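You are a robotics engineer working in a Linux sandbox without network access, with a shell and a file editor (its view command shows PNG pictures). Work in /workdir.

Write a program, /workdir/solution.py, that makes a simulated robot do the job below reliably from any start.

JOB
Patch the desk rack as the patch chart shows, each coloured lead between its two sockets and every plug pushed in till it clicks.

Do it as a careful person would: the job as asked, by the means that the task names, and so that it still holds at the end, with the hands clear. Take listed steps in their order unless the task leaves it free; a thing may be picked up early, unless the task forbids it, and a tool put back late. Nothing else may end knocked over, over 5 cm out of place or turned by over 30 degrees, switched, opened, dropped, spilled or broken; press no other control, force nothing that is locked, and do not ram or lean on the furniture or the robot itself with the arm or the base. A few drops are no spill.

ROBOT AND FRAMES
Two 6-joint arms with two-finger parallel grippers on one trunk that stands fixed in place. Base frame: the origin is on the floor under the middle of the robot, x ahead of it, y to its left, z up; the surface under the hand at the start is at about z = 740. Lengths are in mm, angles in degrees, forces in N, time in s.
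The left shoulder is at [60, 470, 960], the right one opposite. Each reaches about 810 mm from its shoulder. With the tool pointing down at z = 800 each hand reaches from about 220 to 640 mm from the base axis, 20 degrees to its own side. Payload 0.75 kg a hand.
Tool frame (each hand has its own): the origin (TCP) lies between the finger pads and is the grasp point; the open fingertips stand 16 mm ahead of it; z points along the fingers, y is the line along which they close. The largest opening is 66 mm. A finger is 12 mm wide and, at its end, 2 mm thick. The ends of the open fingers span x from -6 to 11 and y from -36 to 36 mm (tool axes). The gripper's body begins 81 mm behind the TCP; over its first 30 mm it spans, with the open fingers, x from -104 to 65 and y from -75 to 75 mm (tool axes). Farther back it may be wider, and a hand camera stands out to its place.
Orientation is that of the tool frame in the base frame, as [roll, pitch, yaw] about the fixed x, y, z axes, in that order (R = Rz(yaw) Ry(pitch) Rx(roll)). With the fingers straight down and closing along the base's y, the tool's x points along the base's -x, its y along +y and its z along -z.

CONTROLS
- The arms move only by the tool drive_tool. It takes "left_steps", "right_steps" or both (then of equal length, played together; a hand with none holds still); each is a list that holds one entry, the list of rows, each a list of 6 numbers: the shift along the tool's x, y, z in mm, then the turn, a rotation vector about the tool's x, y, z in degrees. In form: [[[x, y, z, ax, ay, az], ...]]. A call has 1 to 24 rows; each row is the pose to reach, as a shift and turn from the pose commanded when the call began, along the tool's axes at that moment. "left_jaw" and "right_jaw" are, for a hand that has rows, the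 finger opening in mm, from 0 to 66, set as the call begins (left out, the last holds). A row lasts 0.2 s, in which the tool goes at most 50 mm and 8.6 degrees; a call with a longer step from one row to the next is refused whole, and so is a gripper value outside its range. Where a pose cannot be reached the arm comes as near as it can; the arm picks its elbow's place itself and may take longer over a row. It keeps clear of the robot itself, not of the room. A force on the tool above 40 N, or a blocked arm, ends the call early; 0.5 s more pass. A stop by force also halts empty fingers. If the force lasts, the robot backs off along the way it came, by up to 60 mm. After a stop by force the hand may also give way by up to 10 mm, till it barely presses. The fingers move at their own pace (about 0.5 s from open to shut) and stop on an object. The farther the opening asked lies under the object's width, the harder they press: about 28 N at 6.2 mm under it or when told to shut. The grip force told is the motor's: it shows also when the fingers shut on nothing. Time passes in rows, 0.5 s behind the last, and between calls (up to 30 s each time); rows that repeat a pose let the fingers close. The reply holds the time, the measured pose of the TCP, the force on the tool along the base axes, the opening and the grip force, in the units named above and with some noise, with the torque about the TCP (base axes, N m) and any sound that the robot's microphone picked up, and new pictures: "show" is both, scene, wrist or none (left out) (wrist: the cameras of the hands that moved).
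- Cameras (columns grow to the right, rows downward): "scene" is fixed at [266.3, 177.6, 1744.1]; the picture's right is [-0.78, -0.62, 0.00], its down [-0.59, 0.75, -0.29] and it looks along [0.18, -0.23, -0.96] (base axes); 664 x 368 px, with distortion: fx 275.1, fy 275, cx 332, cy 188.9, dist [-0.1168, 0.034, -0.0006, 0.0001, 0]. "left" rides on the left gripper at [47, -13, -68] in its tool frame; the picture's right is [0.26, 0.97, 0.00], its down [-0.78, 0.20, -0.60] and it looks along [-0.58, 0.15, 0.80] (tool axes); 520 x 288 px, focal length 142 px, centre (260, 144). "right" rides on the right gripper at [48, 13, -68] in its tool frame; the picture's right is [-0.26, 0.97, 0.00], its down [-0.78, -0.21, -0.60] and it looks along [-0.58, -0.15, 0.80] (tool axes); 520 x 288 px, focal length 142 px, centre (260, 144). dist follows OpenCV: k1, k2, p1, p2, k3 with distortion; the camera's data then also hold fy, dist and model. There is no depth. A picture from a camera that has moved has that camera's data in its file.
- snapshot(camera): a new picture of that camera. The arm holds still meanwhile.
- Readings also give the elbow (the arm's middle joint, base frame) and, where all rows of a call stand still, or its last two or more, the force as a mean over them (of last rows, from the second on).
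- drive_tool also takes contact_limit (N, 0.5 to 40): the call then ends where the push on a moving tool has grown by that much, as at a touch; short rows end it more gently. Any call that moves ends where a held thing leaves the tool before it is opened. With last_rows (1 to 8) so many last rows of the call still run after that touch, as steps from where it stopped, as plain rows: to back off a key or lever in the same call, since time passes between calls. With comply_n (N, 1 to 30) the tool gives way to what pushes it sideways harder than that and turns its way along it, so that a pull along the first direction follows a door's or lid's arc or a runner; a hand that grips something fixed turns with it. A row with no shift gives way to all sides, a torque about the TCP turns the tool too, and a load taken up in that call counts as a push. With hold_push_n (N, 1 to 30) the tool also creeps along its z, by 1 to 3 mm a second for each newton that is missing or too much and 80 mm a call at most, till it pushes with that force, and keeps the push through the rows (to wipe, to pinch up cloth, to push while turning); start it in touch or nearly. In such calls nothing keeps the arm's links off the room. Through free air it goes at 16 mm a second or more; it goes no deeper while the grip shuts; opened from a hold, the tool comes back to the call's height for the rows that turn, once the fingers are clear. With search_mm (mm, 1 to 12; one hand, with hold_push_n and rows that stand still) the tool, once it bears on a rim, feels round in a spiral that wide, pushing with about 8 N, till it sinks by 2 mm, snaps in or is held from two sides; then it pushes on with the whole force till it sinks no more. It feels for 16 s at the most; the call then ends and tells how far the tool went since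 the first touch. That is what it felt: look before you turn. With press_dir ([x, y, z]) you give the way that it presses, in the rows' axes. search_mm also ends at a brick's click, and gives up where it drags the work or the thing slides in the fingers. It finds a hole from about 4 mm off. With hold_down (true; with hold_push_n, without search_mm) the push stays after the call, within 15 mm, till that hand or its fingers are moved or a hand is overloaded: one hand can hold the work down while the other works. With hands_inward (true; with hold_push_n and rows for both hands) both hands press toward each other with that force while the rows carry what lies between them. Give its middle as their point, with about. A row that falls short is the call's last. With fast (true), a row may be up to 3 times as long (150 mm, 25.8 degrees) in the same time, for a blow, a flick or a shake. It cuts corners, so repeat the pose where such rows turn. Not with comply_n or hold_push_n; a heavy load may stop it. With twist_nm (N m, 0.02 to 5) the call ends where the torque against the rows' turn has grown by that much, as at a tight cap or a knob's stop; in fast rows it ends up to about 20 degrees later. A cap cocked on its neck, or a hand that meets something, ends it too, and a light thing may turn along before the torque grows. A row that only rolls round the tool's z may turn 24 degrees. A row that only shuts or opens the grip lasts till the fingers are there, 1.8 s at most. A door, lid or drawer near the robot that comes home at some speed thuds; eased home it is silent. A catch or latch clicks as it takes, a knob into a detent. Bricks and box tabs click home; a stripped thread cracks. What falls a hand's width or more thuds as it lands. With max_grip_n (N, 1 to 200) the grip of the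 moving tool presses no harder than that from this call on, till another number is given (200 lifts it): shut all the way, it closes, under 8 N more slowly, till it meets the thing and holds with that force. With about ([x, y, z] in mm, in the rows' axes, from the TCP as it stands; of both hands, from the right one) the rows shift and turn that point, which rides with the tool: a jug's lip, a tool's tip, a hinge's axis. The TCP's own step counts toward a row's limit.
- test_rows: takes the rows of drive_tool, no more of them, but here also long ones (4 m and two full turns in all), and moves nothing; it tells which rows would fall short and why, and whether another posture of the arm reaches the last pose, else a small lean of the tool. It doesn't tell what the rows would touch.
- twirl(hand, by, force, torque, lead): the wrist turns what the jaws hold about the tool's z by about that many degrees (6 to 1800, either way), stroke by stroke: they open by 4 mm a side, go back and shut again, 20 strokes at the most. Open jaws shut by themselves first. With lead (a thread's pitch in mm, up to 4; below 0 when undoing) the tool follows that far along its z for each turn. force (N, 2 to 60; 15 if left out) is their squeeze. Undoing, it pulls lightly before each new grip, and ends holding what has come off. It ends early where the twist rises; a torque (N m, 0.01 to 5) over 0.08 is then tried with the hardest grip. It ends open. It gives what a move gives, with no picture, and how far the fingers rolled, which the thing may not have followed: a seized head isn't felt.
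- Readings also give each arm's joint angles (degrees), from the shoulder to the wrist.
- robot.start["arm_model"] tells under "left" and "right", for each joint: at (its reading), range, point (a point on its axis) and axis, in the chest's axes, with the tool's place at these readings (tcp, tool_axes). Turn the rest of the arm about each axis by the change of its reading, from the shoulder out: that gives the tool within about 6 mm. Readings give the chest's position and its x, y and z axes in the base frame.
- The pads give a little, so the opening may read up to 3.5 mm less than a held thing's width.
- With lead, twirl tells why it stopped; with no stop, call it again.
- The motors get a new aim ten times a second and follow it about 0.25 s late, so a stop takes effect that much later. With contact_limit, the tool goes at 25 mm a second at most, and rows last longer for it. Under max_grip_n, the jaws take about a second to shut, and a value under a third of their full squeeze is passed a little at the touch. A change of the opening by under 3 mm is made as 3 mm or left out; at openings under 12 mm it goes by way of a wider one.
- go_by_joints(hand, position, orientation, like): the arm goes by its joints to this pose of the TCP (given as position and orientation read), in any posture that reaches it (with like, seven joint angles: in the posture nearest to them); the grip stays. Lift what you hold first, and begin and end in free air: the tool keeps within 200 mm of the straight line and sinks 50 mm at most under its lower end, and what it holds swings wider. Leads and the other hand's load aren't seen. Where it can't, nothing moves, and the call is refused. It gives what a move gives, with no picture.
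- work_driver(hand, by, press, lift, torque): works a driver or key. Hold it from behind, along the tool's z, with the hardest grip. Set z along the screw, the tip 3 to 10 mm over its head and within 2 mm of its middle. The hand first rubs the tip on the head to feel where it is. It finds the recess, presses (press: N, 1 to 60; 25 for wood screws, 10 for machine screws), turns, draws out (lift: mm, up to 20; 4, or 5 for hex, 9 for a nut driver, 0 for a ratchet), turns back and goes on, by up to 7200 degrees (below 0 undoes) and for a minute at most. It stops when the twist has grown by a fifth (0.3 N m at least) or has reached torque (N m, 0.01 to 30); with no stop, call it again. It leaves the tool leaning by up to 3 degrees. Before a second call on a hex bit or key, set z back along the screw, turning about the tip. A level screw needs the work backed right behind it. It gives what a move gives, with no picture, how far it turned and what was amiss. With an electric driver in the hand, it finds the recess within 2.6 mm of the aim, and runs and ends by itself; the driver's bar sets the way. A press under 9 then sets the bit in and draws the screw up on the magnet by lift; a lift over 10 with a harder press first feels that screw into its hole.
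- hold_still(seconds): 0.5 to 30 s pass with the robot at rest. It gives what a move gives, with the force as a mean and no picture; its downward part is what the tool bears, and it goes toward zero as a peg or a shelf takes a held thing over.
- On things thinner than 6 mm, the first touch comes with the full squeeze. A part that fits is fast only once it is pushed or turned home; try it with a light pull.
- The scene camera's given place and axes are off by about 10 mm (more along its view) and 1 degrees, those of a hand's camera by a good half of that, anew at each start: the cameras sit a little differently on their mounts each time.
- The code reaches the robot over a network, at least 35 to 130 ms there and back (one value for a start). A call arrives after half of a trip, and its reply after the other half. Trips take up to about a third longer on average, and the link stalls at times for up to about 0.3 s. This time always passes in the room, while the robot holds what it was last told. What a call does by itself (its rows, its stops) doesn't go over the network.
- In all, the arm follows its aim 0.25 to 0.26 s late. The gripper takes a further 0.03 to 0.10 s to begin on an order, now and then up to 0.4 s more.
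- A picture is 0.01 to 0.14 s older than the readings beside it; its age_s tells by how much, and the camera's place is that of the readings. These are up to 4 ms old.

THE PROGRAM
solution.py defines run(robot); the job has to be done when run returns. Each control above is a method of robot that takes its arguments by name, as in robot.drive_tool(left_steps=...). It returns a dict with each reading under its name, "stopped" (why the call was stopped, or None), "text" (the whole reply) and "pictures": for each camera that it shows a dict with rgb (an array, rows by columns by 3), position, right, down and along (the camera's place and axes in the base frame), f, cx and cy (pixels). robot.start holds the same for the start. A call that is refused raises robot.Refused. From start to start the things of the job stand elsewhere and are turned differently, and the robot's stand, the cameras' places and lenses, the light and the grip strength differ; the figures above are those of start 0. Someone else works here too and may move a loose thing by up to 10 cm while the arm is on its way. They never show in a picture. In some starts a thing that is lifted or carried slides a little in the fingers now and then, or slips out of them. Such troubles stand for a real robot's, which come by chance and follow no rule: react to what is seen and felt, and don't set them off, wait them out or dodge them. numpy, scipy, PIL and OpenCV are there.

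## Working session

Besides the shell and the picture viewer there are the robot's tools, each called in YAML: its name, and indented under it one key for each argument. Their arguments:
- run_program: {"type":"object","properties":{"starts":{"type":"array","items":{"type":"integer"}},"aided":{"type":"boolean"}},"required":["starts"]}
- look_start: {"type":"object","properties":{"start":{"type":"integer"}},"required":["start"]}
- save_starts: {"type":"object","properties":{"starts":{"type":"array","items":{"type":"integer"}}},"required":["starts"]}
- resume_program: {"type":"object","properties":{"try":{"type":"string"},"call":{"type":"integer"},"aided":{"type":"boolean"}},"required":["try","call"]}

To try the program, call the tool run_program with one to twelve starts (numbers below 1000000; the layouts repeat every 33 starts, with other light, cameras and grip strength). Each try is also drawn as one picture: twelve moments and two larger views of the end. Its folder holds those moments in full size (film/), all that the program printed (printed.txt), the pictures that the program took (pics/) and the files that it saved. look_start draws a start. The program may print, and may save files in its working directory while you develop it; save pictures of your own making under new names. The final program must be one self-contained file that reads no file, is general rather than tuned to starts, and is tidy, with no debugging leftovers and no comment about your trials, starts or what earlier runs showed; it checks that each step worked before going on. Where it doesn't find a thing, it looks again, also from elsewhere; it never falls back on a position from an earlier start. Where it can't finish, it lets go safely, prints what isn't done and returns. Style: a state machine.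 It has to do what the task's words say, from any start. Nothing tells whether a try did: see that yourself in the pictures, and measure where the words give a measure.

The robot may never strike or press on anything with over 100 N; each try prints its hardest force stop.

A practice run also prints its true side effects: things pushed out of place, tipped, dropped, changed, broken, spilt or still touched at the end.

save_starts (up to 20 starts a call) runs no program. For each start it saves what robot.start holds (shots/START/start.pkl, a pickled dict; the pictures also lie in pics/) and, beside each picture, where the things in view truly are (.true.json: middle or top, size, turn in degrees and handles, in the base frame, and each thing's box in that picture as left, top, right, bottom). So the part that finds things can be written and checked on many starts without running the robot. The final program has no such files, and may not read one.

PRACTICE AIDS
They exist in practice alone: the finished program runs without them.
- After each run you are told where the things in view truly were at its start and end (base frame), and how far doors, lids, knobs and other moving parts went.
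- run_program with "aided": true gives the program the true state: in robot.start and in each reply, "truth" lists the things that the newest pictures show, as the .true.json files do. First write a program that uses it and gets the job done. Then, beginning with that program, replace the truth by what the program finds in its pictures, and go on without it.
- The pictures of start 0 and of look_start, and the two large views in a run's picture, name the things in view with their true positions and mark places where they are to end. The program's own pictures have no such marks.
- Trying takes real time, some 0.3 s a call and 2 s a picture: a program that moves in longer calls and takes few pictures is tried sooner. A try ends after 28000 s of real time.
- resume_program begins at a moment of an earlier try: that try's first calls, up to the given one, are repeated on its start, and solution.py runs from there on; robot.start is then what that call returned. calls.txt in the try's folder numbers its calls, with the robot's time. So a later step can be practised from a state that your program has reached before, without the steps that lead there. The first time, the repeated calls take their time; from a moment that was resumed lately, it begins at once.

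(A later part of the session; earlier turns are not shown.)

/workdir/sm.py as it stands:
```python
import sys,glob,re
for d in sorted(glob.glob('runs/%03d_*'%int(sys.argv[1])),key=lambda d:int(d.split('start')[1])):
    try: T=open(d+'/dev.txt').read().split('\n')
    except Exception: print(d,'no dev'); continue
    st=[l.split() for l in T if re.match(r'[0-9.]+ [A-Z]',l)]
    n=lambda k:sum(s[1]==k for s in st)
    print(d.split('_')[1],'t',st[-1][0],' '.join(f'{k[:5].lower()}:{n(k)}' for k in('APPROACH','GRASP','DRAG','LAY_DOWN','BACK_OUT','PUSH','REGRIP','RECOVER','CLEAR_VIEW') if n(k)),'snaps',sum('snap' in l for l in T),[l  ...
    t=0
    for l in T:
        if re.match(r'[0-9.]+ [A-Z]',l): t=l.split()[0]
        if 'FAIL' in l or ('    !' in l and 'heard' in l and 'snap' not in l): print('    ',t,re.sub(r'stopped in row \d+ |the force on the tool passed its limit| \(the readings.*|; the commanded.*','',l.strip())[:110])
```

run_program:
  starts: [2,3,5,7,8,9,10,11,12,15,16,17]
  aided: true

```text
start 2: the program ran to its end; ended at 884 s after 356 calls; force stops 0; side effects: none; picture: runs/015_start2/film.png
truly, at the start (base frame, mm): red patch lead middle [346.0, 143.0, 744.0]; red patch plug middle [469.0, 117.0, 747.0], turned -114.0 degrees; red patch plug middle [448.0, 69.0, 747.0], turned -113.0 degrees; yellow patch lead middle [293.0, 222.0, 746.0]; yellow patch plug middle [412.0, 267.0, 747.0], turned -81.0 degrees; yellow patch plug middle [420.0, 212.0, 747.0], turned -84.0 degrees; blue patch lead middle [353.0, -221.0, 747.0]; blue patch plug middle [479.0, -222.0, 747.0], turned -102.0 degrees; blue patch plug middle [470.0, -265.0, 747.0], turned -99.0 degrees; white patch lead middle [364.0, -173.0, 744.0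]; white patch plug middle [467.0, -106.0, 747.0], turned -69.0 degrees; white patch plug middle [491.0, -151.0, 747.0], turned -69.0 degrees; green patch lead middle [367.0, -355.0, 744.0]; green patch plug middle [489.0, -324.0, 747.0], turned -87.0 degrees; green patch plug middle [492.0, -375.0, 747.0], turned -87.0 degrees
truly, at the end (base frame, mm): red patch lead middle [414.0, 216.0, 761.0]; red patch plug middle [537.0, 250.0, 773.0], turned -90.0 degrees; red patch plug middle [537.0, 184.0, 774.0], turned -90.0 degrees; yellow patch lead middle [424.0, 69.0, 762.0]; yellow patch plug middle [537.0, 41.0, 774.0], turned -91.0 degrees; yellow patch plug middle [537.0, 115.0, 774.0], turned -89.0 degrees; blue patch lead middle [425.0, -127.0, 764.0]; blue patch plug middle [537.0, -11.0, 774.0], turned -88.0 degrees; blue patch plug middle [537.0, -235.0, 774.0], turned -91.0 degrees; white patch lead middle [429.0, -177.0, 765.0]; white patch plug middle [537.0, -61.0, 774.0], turned -89.0 degrees; white patch plug middle [537.0, -303.0, 774.0], turned -91.0 degrees; green patch lead middle [432.0, -240.0, 767.0]; green patch plug middle [537.0, -111.0, 774.0], turned -88.0 degrees; green patch plug middle [537.0, -369.0, 774.0], turned -92.0 degrees
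All leads are patched.

start 3: the program ran to its end; ended at 786 s after 319 calls; force stops 0; side effects: none; picture: runs/015_start3/film.png
truly, at the start (base frame, mm): red patch lead middle [353.0, 80.0, 744.0]; red patch plug middle [483.0, 88.0, 747.0], turned -98.0 degrees; red patch plug middle [467.0, 39.0, 747.0], turned -96.0 degrees; yellow patch lead middle [350.0, 98.0, 747.0]; yellow patch plug middle [431.0, 194.0, 747.0], turned -52.0 degrees; yellow patch plug middle [464.0, 155.0, 748.0], turned -53.0 degrees; blue patch lead middle [341.0, -190.0, 744.0]; blue patch plug middle [466.0, -208.0, 747.0], turned -110.0 degrees; blue patch plug middle [448.0, -257.0, 747.0], turned -110.0 degrees; white patch lead middle [343.0, -31.0, 744.0]; white patch plug middle [470.0, -31.0, 747.0], turned -102.0 degrees; white patch plug middle [459.0, -82.0, 747.0], turned -101.0 degrees; green patch lead middle [287.0, -396.0, 743.0]; green patch plug middle [408.0, -358.0, 747.0], turned -85.0 degrees; green patch plug middle [413.0, -410.0, 747.0], turned -84.0 degrees
truly, at the end (base frame, mm): red patch lead middle [414.0, 166.0, 762.0]; red patch plug middle [537.0, 200.0, 774.0], turned -90.0 degrees; red patch plug middle [537.0, 134.0, 774.0], turned -90.0 degrees; yellow patch lead middle [424.0, 22.0, 762.0]; yellow patch plug middle [536.0, -9.0, 774.0], turned -91.0 degrees; yellow patch plug middle [537.0, 66.0, 774.0], turned -89.0 degrees; blue patch lead middle [426.0, -173.0, 762.0]; blue patch plug middle [537.0, -61.0, 774.0], turned -88.0 degrees; blue patch plug middle [537.0, -285.0, 774.0], turned -92.0 degrees; white patch lead middle [433.0, -232.0, 767.0]; white patch plug middle [537.0, -354.0, 774.0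], turned -91.0 degrees; white patch plug middle [537.0, -110.0, 774.0], turned -89.0 degrees; green patch lead middle [433.0, -290.0, 767.0]; green patch plug middle [537.0, -161.0, 774.0], turned -88.0 degrees; green patch plug middle [537.0, -419.0, 774.0], turned -92.0 degrees
All leads are patched.

start 5: the program ran to its end; ended at 899 s after 364 calls; force stops 0; side effects: none; picture: runs/015_start5/film.png
truly, at the start (base frame, mm): red patch lead middle [330.0, 183.0, 746.0]; red patch plug middle [457.0, 180.0, 747.0], turned -103.0 degrees; red patch plug middle [443.0, 123.0, 747.0], turned -106.0 degrees; yellow patch lead middle [356.0, 224.0, 744.0]; yellow patch plug middle [473.0, 272.0, 747.0], turned -80.0 degrees; yellow patch plug middle [482.0, 221.0, 747.0], turned -79.0 degrees; blue patch lead middle [327.0, -183.0, 744.0]; blue patch plug middle [427.0, -116.0, 747.0], turned -59.0 degrees; blue patch plug middle [453.0, -160.0, 747.0], turned -59.0 degrees; white patch lead middle [338.0, 38.0, 744.0]; white patch plug middle [460.0, 72.0, 747.0], turned -86.0 degrees; white patch plug middle [462.0, 21.0, 747.0], turned -87.0 degrees; green patch lead middle [275.0, -276.0, 743.0]; green patch plug middle [397.0, -243.0, 747.0], turned -87.0 degrees; green patch plug middle [400.0, -295.0, 747.0], turned -87.0 degrees
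truly, at the end (base frame, mm): red patch lead middle [414.0, 267.0, 760.0]; red patch plug middle [537.0, 300.0, 774.0], turned -90.0 degrees; red patch plug middle [537.0, 234.0, 774.0], turned -90.0 degrees; yellow patch lead middle [424.0, 123.0, 763.0]; yellow patch plug middle [537.0, 91.0, 774.0], turned -91.0 degrees; yellow patch plug middle [537.0, 166.0, 774.0], turned -89.0 degrees; blue patch lead middle [447.0, -51.0, 805.0]; blue patch plug middle [537.0, 40.0, 774.0], turned -89.0 degrees; blue patch plug middle [537.0, -186.0, 773.0], turned -90.0 degrees; white patch lead middle [430.0, -134.0, 761.0]; white patch plug middle [537.0, -11.0, 774.0], turned -88.0 degrees; white patch plug middle [537.0, -253.0, 774.0], turned -91.0 degrees; green patch lead middle [454.0, -205.0, 794.0]; green patch plug middle [536.0, -60.0, 774.0], turned -90.0 degrees; green patch plug middle [537.0, -320.0, 773.0], turned -90.0 degrees
All leads are patched.

start 7: the program ran to its end; ended at 877 s after 357 calls; force stops 1, the hardest at 42 N; side effects: none; picture: runs/015_start7/film.png
truly, at the start (base frame, mm): red patch lead middle [292.0, 173.0, 744.0]; red patch plug middle [418.0, 182.0, 747.0], turned -98.0 degrees; red patch plug middle [411.0, 130.0, 747.0], turned -98.0 degrees; yellow patch lead middle [281.0, 357.0, 743.0]; yellow patch plug middle [406.0, 340.0, 747.0], turned -109.0 degrees; yellow patch plug middle [389.0, 291.0, 747.0], turned -109.0 degrees; blue patch lead middle [329.0, -130.0, 744.0]; blue patch plug middle [455.0, -115.0, 747.0], turned -95.0 degrees; blue patch plug middle [450.0, -167.0, 747.0], turned -95.0 degrees; white patch lead middle [320.0, 20.0, 744.0]; white patch plug middle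 [445.0, 42.0, 747.0], turned -92.0 degrees; white patch plug middle [443.0, -10.0, 747.0], turned -92.0 degrees; green patch lead middle [366.0, -252.0, 744.0]; green patch plug middle [493.0, -247.0, 747.0], turned -99.0 degrees; green patch plug middle [484.0, -298.0, 747.0], turned -99.0 degrees
truly, at the end (base frame, mm): red patch lead middle [414.0, 317.0, 762.0]; red patch plug middle [537.0, 350.0, 774.0], turned -90.0 degrees; red patch plug middle [537.0, 284.0, 774.0], turned -90.0 degrees; yellow patch lead middle [424.0, 170.0, 762.0]; yellow patch plug middle [537.0, 140.0, 774.0], turned -90.0 degrees; yellow patch plug middle [537.0, 215.0, 774.0], turned -89.0 degrees; blue patch lead middle [426.0, -29.0, 767.0]; blue patch plug middle [537.0, 89.0, 774.0], turned -87.0 degrees; blue patch plug middle [537.0, -135.0, 773.0], turned -91.0 degrees; white patch lead middle [429.0, -78.0, 765.0]; white patch plug middle [537.0, 39.0, 774.0], turned -89.0 degrees; white patch plug middle [537.0, -204.0, 774.0], turned -90.0 degrees; green patch lead middle [438.0, -139.0, 766.0]; green patch plug middle [537.0, -269.0, 774.0], turned -91.0 degrees; green patch plug middle [537.0, -11.0, 774.0], turned -88.0 degrees
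All leads are patched.

start 8: the program ran to its end; ended at 896 s after 347 calls; force stops 0; side effects: none; picture: runs/015_start8/film.png
truly, at the start (base frame, mm): red patch lead middle [335.0, 197.0, 745.0]; red patch plug middle [459.0, 213.0, 747.0], turned -94.0 degrees; red patch plug middle [458.0, 162.0, 747.0], turned -94.0 degrees; yellow patch lead middle [297.0, 282.0, 746.0]; yellow patch plug middle [412.0, 337.0, 747.0], turned -75.0 degrees; yellow patch plug middle [422.0, 288.0, 747.0], turned -76.0 degrees; blue patch lead middle [359.0, -47.0, 745.0]; blue patch plug middle [484.0, -39.0, 747.0], turned -98.0 degrees; blue patch plug middle [479.0, -86.0, 747.0], turned -96.0 degrees; white patch lead middle [347.0, 48.0, 744.0]; white patch plug middle [464.0, 106.0, 747.0], turned -75.0 degrees; white patch plug middle [468.0, 55.0, 747.0], turned -73.0 degrees; green patch lead middle [318.0, -174.0, 744.0]; green patch plug middle [444.0, -169.0, 747.0], turned -99.0 degrees; green patch plug middle [436.0, -220.0, 747.0], turned -99.0 degrees
truly, at the end (base frame, mm): red patch lead middle [439.0, 270.0, 767.0]; red patch plug middle [536.0, 349.0, 774.0], turned -87.0 degrees; red patch plug middle [537.0, 284.0, 774.0], turned -90.0 degrees; yellow patch lead middle [424.0, 204.0, 769.0]; yellow patch plug middle [537.0, 140.0, 774.0], turned -91.0 degrees; yellow patch plug middle [537.0, 217.0, 774.0], turned -92.0 degrees; blue patch lead middle [425.0, -25.0, 765.0]; blue patch plug middle [537.0, 89.0, 774.0], turned -88.0 degrees; blue patch plug middle [537.0, -135.0, 774.0], turned -92.0 degrees; white patch lead middle [428.0, -78.0, 764.0]; white patch plug middle [537.0, 39.0, 774.0], turned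 -88.0 degrees; white patch plug middle [536.0, -203.0, 774.0], turned -92.0 degrees; green patch lead middle [439.0, -139.0, 766.0]; green patch plug middle [537.0, -269.0, 774.0], turned -91.0 degrees; green patch plug middle [537.0, -11.0, 774.0], turned -88.0 degrees
All leads are patched.

start 9: the program ran to its end; ended at 926 s after 372 calls; force stops 1, the hardest at 40 N; side effects: none; picture: runs/015_start9/film.png
truly, at the start (base frame, mm): red patch lead middle [295.0, 104.0, 744.0]; red patch plug middle [400.0, 167.0, 747.0], turned -71.0 degrees; red patch plug middle [423.0, 122.0, 747.0], turned -71.0 degrees; yellow patch lead middle [297.0, 256.0, 744.0]; yellow patch plug middle [390.0, 341.0, 747.0], turned -59.0 degrees; yellow patch plug middle [416.0, 296.0, 747.0], turned -59.0 degrees; blue patch lead middle [275.0, -91.0, 744.0]; blue patch plug middle [392.0, -38.0, 747.0], turned -78.0 degrees; blue patch plug middle [398.0, -91.0, 747.0], turned -75.0 degrees; white patch lead middle [291.0, 43.0, 746.0]; white patch plug middle [412.0, 79.0, 747.0], turned -86.0 degrees; white patch plug middle [418.0, 20.0, 747.0], turned -88.0 degrees; green patch lead middle [296.0, -229.0, 748.0]; green patch plug middle [421.0, -205.0, 747.0], turned 107.0 degrees; green patch plug middle [400.0, -246.0, 748.0], turned 72.0 degrees
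truly, at the end (base frame, mm): red patch lead middle [363.0, 318.0, 760.0]; red patch plug middle [486.0, 350.0, 774.0], turned -90.0 degrees; red patch plug middle [486.0, 284.0, 774.0], turned -90.0 degrees; yellow patch lead middle [373.0, 178.0, 764.0]; yellow patch plug middle [487.0, 141.0, 774.0], turned -91.0 degrees; yellow patch plug middle [487.0, 216.0, 774.0], turned -89.0 degrees; blue patch lead middle [376.0, -27.0, 761.0]; blue patch plug middle [487.0, 89.0, 774.0], turned -88.0 degrees; blue patch plug middle [487.0, -135.0, 773.0], turned -91.0 degrees; white patch lead middle [379.0, -80.0, 762.0]; white patch plug middle [486.0, 39.0, 774.0], turned -88.0 degrees; white patch plug middle [487.0, -204.0, 774.0], turned -91.0 degrees; green patch lead middle [385.0, -138.0, 771.0]; green patch plug middle [487.0, -11.0, 774.0], turned 92.0 degrees; green patch plug middle [487.0, -269.0, 774.0], turned 88.0 degrees
All leads are patched.

start 10: the program ran to its end; ended at 804 s after 318 calls; force stops 0; side effects: none; picture: runs/015_start10/film.png
truly, at the start (base frame, mm): red patch lead middle [326.0, 111.0, 746.0]; red patch plug middle [454.0, 114.0, 747.0], turned -100.0 degrees; red patch plug middle [441.0, 52.0, 748.0], turned -106.0 degrees; yellow patch lead middle [284.0, 296.0, 743.0]; yellow patch plug middle [410.0, 295.0, 747.0], turned -102.0 degrees; yellow patch plug middle [399.0, 244.0, 747.0], turned -102.0 degrees; blue patch lead middle [284.0, -142.0, 743.0]; blue patch plug middle [408.0, -119.0, 747.0], turned -92.0 degrees; blue patch plug middle [407.0, -171.0, 747.0], turned -92.0 degrees; white patch lead middle [358.0, 12.0, 744.0]; white patch plug middle [481.0, -14.0, 747.0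], turned -114.0 degrees; white patch plug middle [461.0, -61.0, 747.0], turned -113.0 degrees; green patch lead middle [334.0, -225.0, 744.0]; green patch plug middle [464.0, -231.0, 747.0], turned -118.0 degrees; green patch plug middle [439.0, -277.0, 747.0], turned -117.0 degrees
truly, at the end (base frame, mm): red patch lead middle [422.0, 267.0, 763.0]; red patch plug middle [537.0, 234.0, 774.0], turned -90.0 degrees; red patch plug middle [537.0, 300.0, 774.0], turned -90.0 degrees; yellow patch lead middle [424.0, 121.0, 763.0]; yellow patch plug middle [537.0, 90.0, 774.0], turned -91.0 degrees; yellow patch plug middle [537.0, 166.0, 774.0], turned -89.0 degrees; blue patch lead middle [425.0, -75.0, 764.0]; blue patch plug middle [537.0, 39.0, 774.0], turned -88.0 degrees; blue patch plug middle [537.0, -185.0, 774.0], turned -91.0 degrees; white patch lead middle [429.0, -129.0, 763.0]; white patch plug middle [537.0, -11.0, 774.0], turned -89.0 degrees; white patch plug middle [537.0, -254.0, 774.0], turned -90.0 degrees; green patch lead middle [439.0, -191.0, 772.0]; green patch plug middle [537.0, -319.0, 774.0], turned -91.0 degrees; green patch plug middle [537.0, -61.0, 774.0], turned -88.0 degrees
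All leads are patched.

start 11: the program ran to its end; ended at 908 s after 350 calls; force stops 0; side effects: none; picture: runs/015_start11/film.png
truly, at the start (base frame, mm): red patch lead middle [328.0, 109.0, 744.0]; red patch plug middle [454.0, 113.0, 747.0], turned -100.0 degrees; red patch plug middle [445.0, 61.0, 747.0], turned -100.0 degrees; yellow patch lead middle [363.0, 359.0, 744.0]; yellow patch plug middle [487.0, 337.0, 747.0], turned -112.0 degrees; yellow patch plug middle [468.0, 288.0, 747.0], turned -112.0 degrees; blue patch lead middle [350.0, -260.0, 750.0]; blue patch plug middle [321.0, -131.0, 747.0], turned -1.0 degrees; blue patch plug middle [442.0, -151.0, 748.0], turned -30.0 degrees; white patch lead middle [333.0, -8.0, 744.0]; white patch plug middle [459.0, -5.0, 747.0], turned -100.0 degrees; white patch plug middle [450.0, -56.0, 747.0], turned -100.0 degrees; green patch lead middle [342.0, -246.0, 744.0]; green patch plug middle [471.0, -229.0, 747.0], turned -94.0 degrees; green patch plug middle [459.0, -281.0, 747.0], turned -92.0 degrees
truly, at the end (base frame, mm): red patch lead middle [421.0, 267.0, 763.0]; red patch plug middle [537.0, 234.0, 774.0], turned -90.0 degrees; red patch plug middle [536.0, 300.0, 774.0], turned -89.0 degrees; yellow patch lead middle [415.0, 125.0, 761.0]; yellow patch plug middle [537.0, 166.0, 774.0], turned -90.0 degrees; yellow patch plug middle [537.0, 90.0, 774.0], turned -90.0 degrees; blue patch lead middle [426.0, -78.0, 760.0]; blue patch plug middle [536.0, 39.0, 774.0], turned -88.0 degrees; blue patch plug middle [537.0, -185.0, 773.0], turned -92.0 degrees; white patch lead middle [429.0, -129.0, 762.0]; white patch plug middle [537.0, -11.0, 774.0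], turned -89.0 degrees; white patch plug middle [537.0, -254.0, 774.0], turned -91.0 degrees; green patch lead middle [433.0, -190.0, 766.0]; green patch plug middle [537.0, -61.0, 774.0], turned -88.0 degrees; green patch plug middle [537.0, -319.0, 774.0], turned -92.0 degrees
All leads are patched.

start 12: the program ran to its end; ended at 876 s after 333 calls; force stops 1, the hardest at 40 N; side effects: none; picture: runs/015_start12/film.png
truly, at the start (base frame, mm): red patch lead middle [301.0, 207.0, 744.0]; red patch plug middle [427.0, 194.0, 747.0], turned -108.0 degrees; red patch plug middle [411.0, 144.0, 747.0], turned -108.0 degrees; yellow patch lead middle [286.0, 324.0, 744.0]; yellow patch plug middle [412.0, 332.0, 747.0], turned -98.0 degrees; yellow patch plug middle [405.0, 281.0, 747.0], turned -98.0 degrees; blue patch lead middle [293.0, -105.0, 744.0]; blue patch plug middle [415.0, -73.0, 747.0], turned -87.0 degrees; blue patch plug middle [418.0, -125.0, 747.0], turned -87.0 degrees; white patch lead middle [301.0, 33.0, 744.0]; white patch plug middle [426.0, 56.0, 747.0], turned -91.0 degrees; white patch plug middle [424.0, 4.0, 747.0], turned -91.0 degrees; green patch lead middle [297.0, -228.0, 744.0]; green patch plug middle [422.0, -212.0, 747.0], turned -94.0 degrees; green patch plug middle [418.0, -264.0, 747.0], turned -94.0 degrees
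truly, at the end (base frame, mm): red patch lead middle [364.0, 265.0, 763.0]; red patch plug middle [487.0, 300.0, 774.0], turned -90.0 degrees; red patch plug middle [487.0, 234.0, 774.0], turned -90.0 degrees; yellow patch lead middle [374.0, 122.0, 763.0]; yellow patch plug middle [487.0, 91.0, 774.0], turned -91.0 degrees; yellow patch plug middle [487.0, 166.0, 774.0], turned -89.0 degrees; blue patch lead middle [376.0, -73.0, 760.0]; blue patch plug middle [487.0, 39.0, 774.0], turned -88.0 degrees; blue patch plug middle [487.0, -185.0, 774.0], turned -91.0 degrees; white patch lead middle [338.0, -24.0, 751.0]; white patch plug middle [487.0, -10.0, 774.0], turned -90.0 degrees; white patch plug middle [414.0, -127.0, 747.0], turned -125.0 degrees; green patch lead middle [387.0, -187.0, 773.0]; green patch plug middle [487.0, -319.0, 774.0], turned -92.0 degrees; green patch plug middle [487.0, -61.0, 774.0], turned -88.0 degrees
Not done or not confirmed: white plug in socket 11

start 15: the program ran to its end; ended at 1165 s after 420 calls; force stops 2, the hardest at 40 N; side effects: none; picture: runs/015_start15/film.png
truly, at the start (base frame, mm): red patch lead middle [263.0, -37.0, 745.0]; red patch plug middle [378.0, 12.0, 747.0], turned -79.0 degrees; red patch plug middle [390.0, -37.0, 747.0], turned -79.0 degrees; yellow patch lead middle [310.0, 138.0, 744.0]; yellow patch plug middle [415.0, 209.0, 747.0], turned -68.0 degrees; yellow patch plug middle [435.0, 161.0, 747.0], turned -68.0 degrees; blue patch lead middle [296.0, -298.0, 744.0]; blue patch plug middle [420.0, -273.0, 747.0], turned -90.0 degrees; blue patch plug middle [420.0, -325.0, 747.0], turned -90.0 degrees; white patch lead middle [265.0, -108.0, 745.0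]; white patch plug middle [391.0, -114.0, 747.0], turned -104.0 degrees; white patch plug middle [378.0, -165.0, 747.0], turned -105.0 degrees; green patch lead middle [304.0, -404.0, 744.0]; green patch plug middle [431.0, -399.0, 747.0], turned -100.0 degrees; green patch plug middle [422.0, -451.0, 747.0], turned -100.0 degrees
truly, at the end (base frame, mm): red patch lead middle [411.0, 96.0, 765.0]; red patch plug middle [486.0, 198.0, 773.0], turned -88.0 degrees; red patch plug middle [486.0, 133.0, 773.0], turned -88.0 degrees; yellow patch lead middle [373.0, 24.0, 767.0]; yellow patch plug middle [487.0, -9.0, 774.0], turned -92.0 degrees; yellow patch plug middle [487.0, 66.0, 774.0], turned -90.0 degrees; blue patch lead middle [380.0, -167.0, 769.0]; blue patch plug middle [487.0, -285.0, 774.0], turned -91.0 degrees; blue patch plug middle [486.0, -60.0, 774.0], turned -91.0 degrees; white patch lead middle [402.0, -49.0, 768.0]; white patch plug middle [393.0, -9.0, 748.0], turned 140.0 degrees; white patch plug middle [486.0, -108.0, 773.0], turned -93.0 degrees; green patch lead middle [388.0, -289.0, 766.0]; green patch plug middle [487.0, -419.0, 774.0], turned -91.0 degrees; green patch plug middle [487.0, -161.0, 774.0], turned -89.0 degrees
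Not done or not confirmed: white plug in socket 11

start 16: the program ran to its end; ended at 1026 s after 390 calls; force stops 0; side effects: none; picture: runs/015_start16/film.png
truly, at the start (base frame, mm): red patch lead middle [328.0, 190.0, 744.0]; red patch plug middle [452.0, 174.0, 747.0], turned -109.0 degrees; red patch plug middle [438.0, 130.0, 747.0], turned -106.0 degrees; yellow patch lead middle [359.0, 209.0, 747.0]; yellow patch plug middle [445.0, 304.0, 747.0], turned -53.0 degrees; yellow patch plug middle [479.0, 250.0, 747.0], turned -58.0 degrees; blue patch lead middle [326.0, -70.0, 744.0]; blue patch plug middle [457.0, -112.0, 747.0], turned -117.0 degrees; blue patch plug middle [408.0, -153.0, 747.0], turned -119.0 degrees; white patch lead middle [302.0, -42.0, 746.0]; white patch plug middle [383.0, 44.0, 747.0], turned -61.0 degrees; white patch plug middle [436.0, -6.0, 747.0], turned -66.0 degrees; green patch lead middle [361.0, -373.0, 744.0]; green patch plug middle [473.0, -314.0, 747.0], turned -75.0 degrees; green patch plug middle [487.0, -364.0, 747.0], turned -74.0 degrees
truly, at the end (base frame, mm): red patch lead middle [448.0, 209.0, 765.0]; red patch plug middle [537.0, 299.0, 774.0], turned -87.0 degrees; red patch plug middle [537.0, 234.0, 774.0], turned -90.0 degrees; yellow patch lead middle [423.0, 135.0, 766.0]; yellow patch plug middle [537.0, 91.0, 774.0], turned -91.0 degrees; yellow patch plug middle [537.0, 167.0, 774.0], turned -92.0 degrees; blue patch lead middle [426.0, -76.0, 764.0]; blue patch plug middle [537.0, 39.0, 774.0], turned -88.0 degrees; blue patch plug middle [537.0, -185.0, 774.0], turned -91.0 degrees; white patch lead middle [429.0, -127.0, 764.0]; white patch plug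 middle [537.0, -11.0, 774.0], turned -88.0 degrees; white patch plug middle [537.0, -253.0, 774.0], turned -91.0 degrees; green patch lead middle [441.0, -188.0, 766.0]; green patch plug middle [537.0, -319.0, 774.0], turned -92.0 degrees; green patch plug middle [536.0, -61.0, 774.0], turned -88.0 degrees
All leads are patched.

start 17: the program ran to its end; ended at 885 s after 333 calls; force stops 0; side effects: none; picture: runs/015_start17/film.png
truly, at the start (base frame, mm): red patch lead middle [292.0, 71.0, 744.0]; red patch plug middle [418.0, 64.0, 747.0], turned -105.0 degrees; red patch plug middle [405.0, 14.0, 747.0], turned -105.0 degrees; yellow patch lead middle [248.0, 195.0, 744.0]; yellow patch plug middle [369.0, 231.0, 747.0], turned -85.0 degrees; yellow patch plug middle [374.0, 179.0, 747.0], turned -85.0 degrees; blue patch lead middle [292.0, -156.0, 744.0]; blue patch plug middle [420.0, -201.0, 747.0], turned -119.0 degrees; blue patch plug middle [371.0, -246.0, 747.0], turned -123.0 degrees; white patch lead middle [310.0, -178.0, 750.0]; white patch plug middle [356.0, -62.0, 747.0], turned -36.0 degrees; white patch plug middle [428.0, -108.0, 748.0], turned -50.0 degrees; green patch lead middle [311.0, -327.0, 744.0]; green patch plug middle [437.0, -321.0, 747.0], turned -99.0 degrees; green patch plug middle [429.0, -372.0, 747.0], turned -99.0 degrees
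truly, at the end (base frame, mm): red patch lead middle [372.0, 216.0, 763.0]; red patch plug middle [487.0, 184.0, 774.0], turned -90.0 degrees; red patch plug middle [487.0, 250.0, 774.0], turned -90.0 degrees; yellow patch lead middle [373.0, 76.0, 763.0]; yellow patch plug middle [487.0, 41.0, 774.0], turned -91.0 degrees; yellow patch plug middle [487.0, 116.0, 774.0], turned -89.0 degrees; blue patch lead middle [376.0, -122.0, 763.0]; blue patch plug middle [487.0, -11.0, 774.0], turned -89.0 degrees; blue patch plug middle [487.0, -235.0, 774.0], turned -92.0 degrees; white patch lead middle [385.0, -184.0, 767.0]; white patch plug middle [487.0, -304.0, 774.0], turned -90.0 degrees; white patch plug middle [487.0, -61.0, 774.0], turned -89.0 degrees; green patch lead middle [383.0, -240.0, 769.0]; green patch plug middle [487.0, -111.0, 774.0], turned -88.0 degrees; green patch plug middle [487.0, -369.0, 774.0], turned -92.0 degrees
All leads are patched.
```

```bash
cd /workdir; ls; wc -l src/*.py; python sm.py 15; python od.py 15
```

```text
ba0.py
ba1.py
ba2.py
ba3.py
build.sh
cam0.py
ch0.py
ch1.py
col0.py
dev.py
devlog.py
ek.py
ev.py
ev2.py
exp1.py
exp2.py
exp3.py
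exp4.py
exp5.py
f0.py
f1.py
f2.py
f3.py
fe.py
fe2.py
fe3.py
fv.py
gm.py
ih.py
ih2.py
k1.py
k10.py
k2.py
k3.py
k4.py
k5.py
k6.py
k7.py
k8.py
k9.py
lg.py
lib0.py
mont.py
od.py
p1.py
p2.py
p3.py
p4.py
pa.sh
pb1.py
pd.py
pics
r1.py
r2.py
r3.py
r4.py
r5.py
r6.py
r7.py
r8.py
rc.py
rp.py
runs
rv.py
sb.py
script.py
shots
sm.py
solution.py
src
start0
t1.py
t2.py
t3.py
tc.py
tc2.py
tc3.py
tc4.py
tl.py
tmp
ts.py
tv.py
v1.py
v2.py
v3.py
v4.py
v5.py
v6.py
v7.py
v8.py
v9.py
xarm.py
z1.py
   102 src/a_geometry.py
   143 src/b_picture.py
   173 src/c_rack.py
    53 src/d_fingers.py
   234 src/e_plug.py
    68 src/f_chart.py
   111 src/g_kinematics.py
    57 src/h_errors.py
   200 src/i_arm.py
   203 src/j_grips.py
   257 src/k_plan.py
   493 src/m_job.py
  2094 total
start2 t 877.9 appro:14 grasp:14 lay_d:4 back_:5 push:10 snaps 10 ['cpu 141.38239339']
     370.7 FAIL it doesn't go in
start3 t 779.7 appro:13 grasp:13 lay_d:3 push:10 snaps 10 ['cpu 129.683706665']
start5 t 893.5 appro:15 grasp:14 drag:1 lay_d:4 push:11 regri:1 snaps 10 ['cpu 141.592721232']
     830.9 FAIL it isn't home
start7 t 871.8 appro:14 grasp:14 lay_d:3 back_:1 push:11 regri:1 recov:2 snaps 10 ['cpu 135.825452184']
     95.0 FAIL lay_down ended early: (left hand):  at 42 N
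     342.6 FAIL it isn't home
     729.7 FAIL lift ended early: (left hand): the held thing left the tool
start8 t 890.0 appro:14 grasp:13 drag:1 lay_d:3 back_:1 push:11 regri:1 snaps 10 ['cpu 144.627278766']
     671.7 FAIL it isn't home
start9 t 920.0 appro:15 grasp:14 lay_d:4 back_:5 push:10 recov:1 snaps 10 ['cpu 146.74996206100002']
     686.4 FAIL approach ended early: (right hand):  at 40 N
start10 t 798.6 appro:13 grasp:13 lay_d:3 back_:1 push:10 snaps 10 ['cpu 130.26556840199999']
start11 t 902.3 appro:16 grasp:15 drag:1 lay_d:3 push:10 clear:1 snaps 10 ['cpu 137.01288427900002']
     0 FAIL The left hand's camera doesn't make out the rack.
     686.8 FAIL the fingers don't get down round it
     708.5 FAIL the fingers don't get down round it
start12 t 870.0 appro:18 grasp:14 drag:4 lay_d:4 push:9 recov:5 snaps 9 ['cpu 156.34778129400001']
     138.0 FAIL lay_down ended early: (left hand):  at 40 N
     734.1 FAIL the fingers don't get down round it
     754.4 FAIL drag ended early: out of reach
     775.0 FAIL drag ended early: out of reach
     793.5 FAIL drag ended early: out of reach
     814.2 FAIL drag ended early: out of reach
start15 t 1157.2 appro:25 grasp:21 drag:3 lay_d:5 back_:2 push:9 recov:4 snaps 9 ['cpu 200.524176848']
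     507.0 FAIL lift ended early: out of reach
     745.2 FAIL carry ended early: (right hand):  at 40 N
     750.4 FAIL put_back ended early: (right hand):  at 40 N
     774.8 FAIL the fingers don't get down round it
     830.4 FAIL the fingers don't get down round it
     857.0 FAIL the fingers don't get down round it
     887.2 FAIL it isn't where it was
     910.0 FAIL the fingers shut to 8.4 mm on its cable
     942.0 FAIL the fingers shut to 0.0 mm on its cable
     1051.8 FAIL lift ended early: (left hand): the held thing left the tool
start16 t 1020.5 appro:18 grasp:16 drag:2 lay_d:6 back_:2 push:10 snaps 10 ['cpu 186.75898588200002']
     915.5 FAIL it doesn't go in
start17 t 878.3 appro:15 grasp:13 drag:2 lay_d:3 push:10 snaps 10 ['cpu 149.513327299']
start2 t878 All leads are patched.
     y325~415 y281~365 r183>1 r147/-50>2 y365>3 y351/55!in@371~351 y352/55>4 b-158>5 b-142/-54>9 w-50>6 w-83~-105 g-315>11 g-262>7 w-108/-33>10
start3 t780 All leads are patched.
     y295/38~416 y279~366 r201>1 r167/-41>2 w83~105 w31>6 b-142>9 b-98>5 g-300>11 g-215/33>7 w100>10 y365>3 y354/57>4
start5 t894 All leads are patched.
     w30~-55 w76>6 b-114>5 b-112/-44>9 y280~416 y244~366 r198>1 r153/-50>2 w-77~-105 g-285>11 g-203/40>7 y366>3 y353/53>4 D:w-107/-34 w-153/-58>10!home@831
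start7 t872 All leads are patched.
     y302~432!F@95 y261/-39~366 r145>1 r122/-65>2 b-154!home@343>5 b-137/-59>9 g-335~-365 w2>6 w-76>10 g-290>11 g-383>7 y372!slip@730 y375>3 y353/57>4
start8 t890 All leads are patched.
     y295~432 y253~366 r242/-40>1 r177/-49>2 w11~-55 w63>6 y357>3 y385/63>4 g-206>11 b-124>9 b-96!home@672>5 w-70>10 D:g-293 g-412>7
start9 t920 All leads are patched.
     y294~432 y267~366 r123>1 r146/-49>2 w-19~-55 w41>6 b-85>5 b-107/-42>9 y364>3 y359/60>4 w-63~-105 g-282>11!F@686 g-262/47>7 w-110/-35>10
start10 t799 All leads are patched.
     y308~416 y264~366 r127>2 r82/-52>1 y365>3 y355/55>4 w3>6 g-261~-365 g-219>11 b-160>9 b-99>5 w-68>10 g-378>7
start11 t902 All leads are patched.
     y352~416 y303~366 r125>2 r91/-48>1 w8>6 b-154/60>9 b-94/74>5 w-71~-105 g-270>11 g-222>7 w-111/-36>10 y365!down@687 y366!down@708 y418>3 D:y251/75 y143>4
start12 t870 Not done or not confirmed: white plug in
     y344~416 y295~366!F@138 r209>1 r169/-41>2 w14~-55 w65>6 y365>3 y353/55>4 g-200>11 b-115>9 b-86>5 w-55~-105 g-279/42>7 w-108/-36!down@734 D:w-104/-35!reach@754 D:w-104/-34!reach@775 D:w-108/-35!reach@794 D:w-107/-35!reach@814
start15 t1157 Not done or not confirmed: white plug in
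     y313~432 y284~366 r120>1 r83/-54>2 w49/-74~-55 w43/-50>6 b-162>9 b-231>5 g-337!reach@507 g-339~-365 g-292>11 g-380>7 w154~107 w155!F@745 w99/35!down@775 w98/36!down@830 w97!down@857 D:w94/-147 w94/-147!gone@887 D:w93/34!shut@910 D:w86/60!shut@942 y366>3 y358/57!slip@1052 y356/59>4
start16 t1020 All leads are patched.
     y306/37~432 y263~366 D:r361 y292~366 D:r356 y286~365 r333>1 r181/-43>2 w-4~-55 w54>6 y361>3 y372/69>4 b-98>5 b-124/-60>9 w-70>10 g-308>11 g-363!in@916~-363 g-365>7
start17 t878 All leads are patched.
     y290~432 y253~366 r128>2 r92/-46>1 b-178/-33>9 D:b-109 D:b6/46 w18/56~105 b-73/42>5 w-11>6 g-310>11 g-254>7 w106/33>10 y365>3 y357/58>4
```

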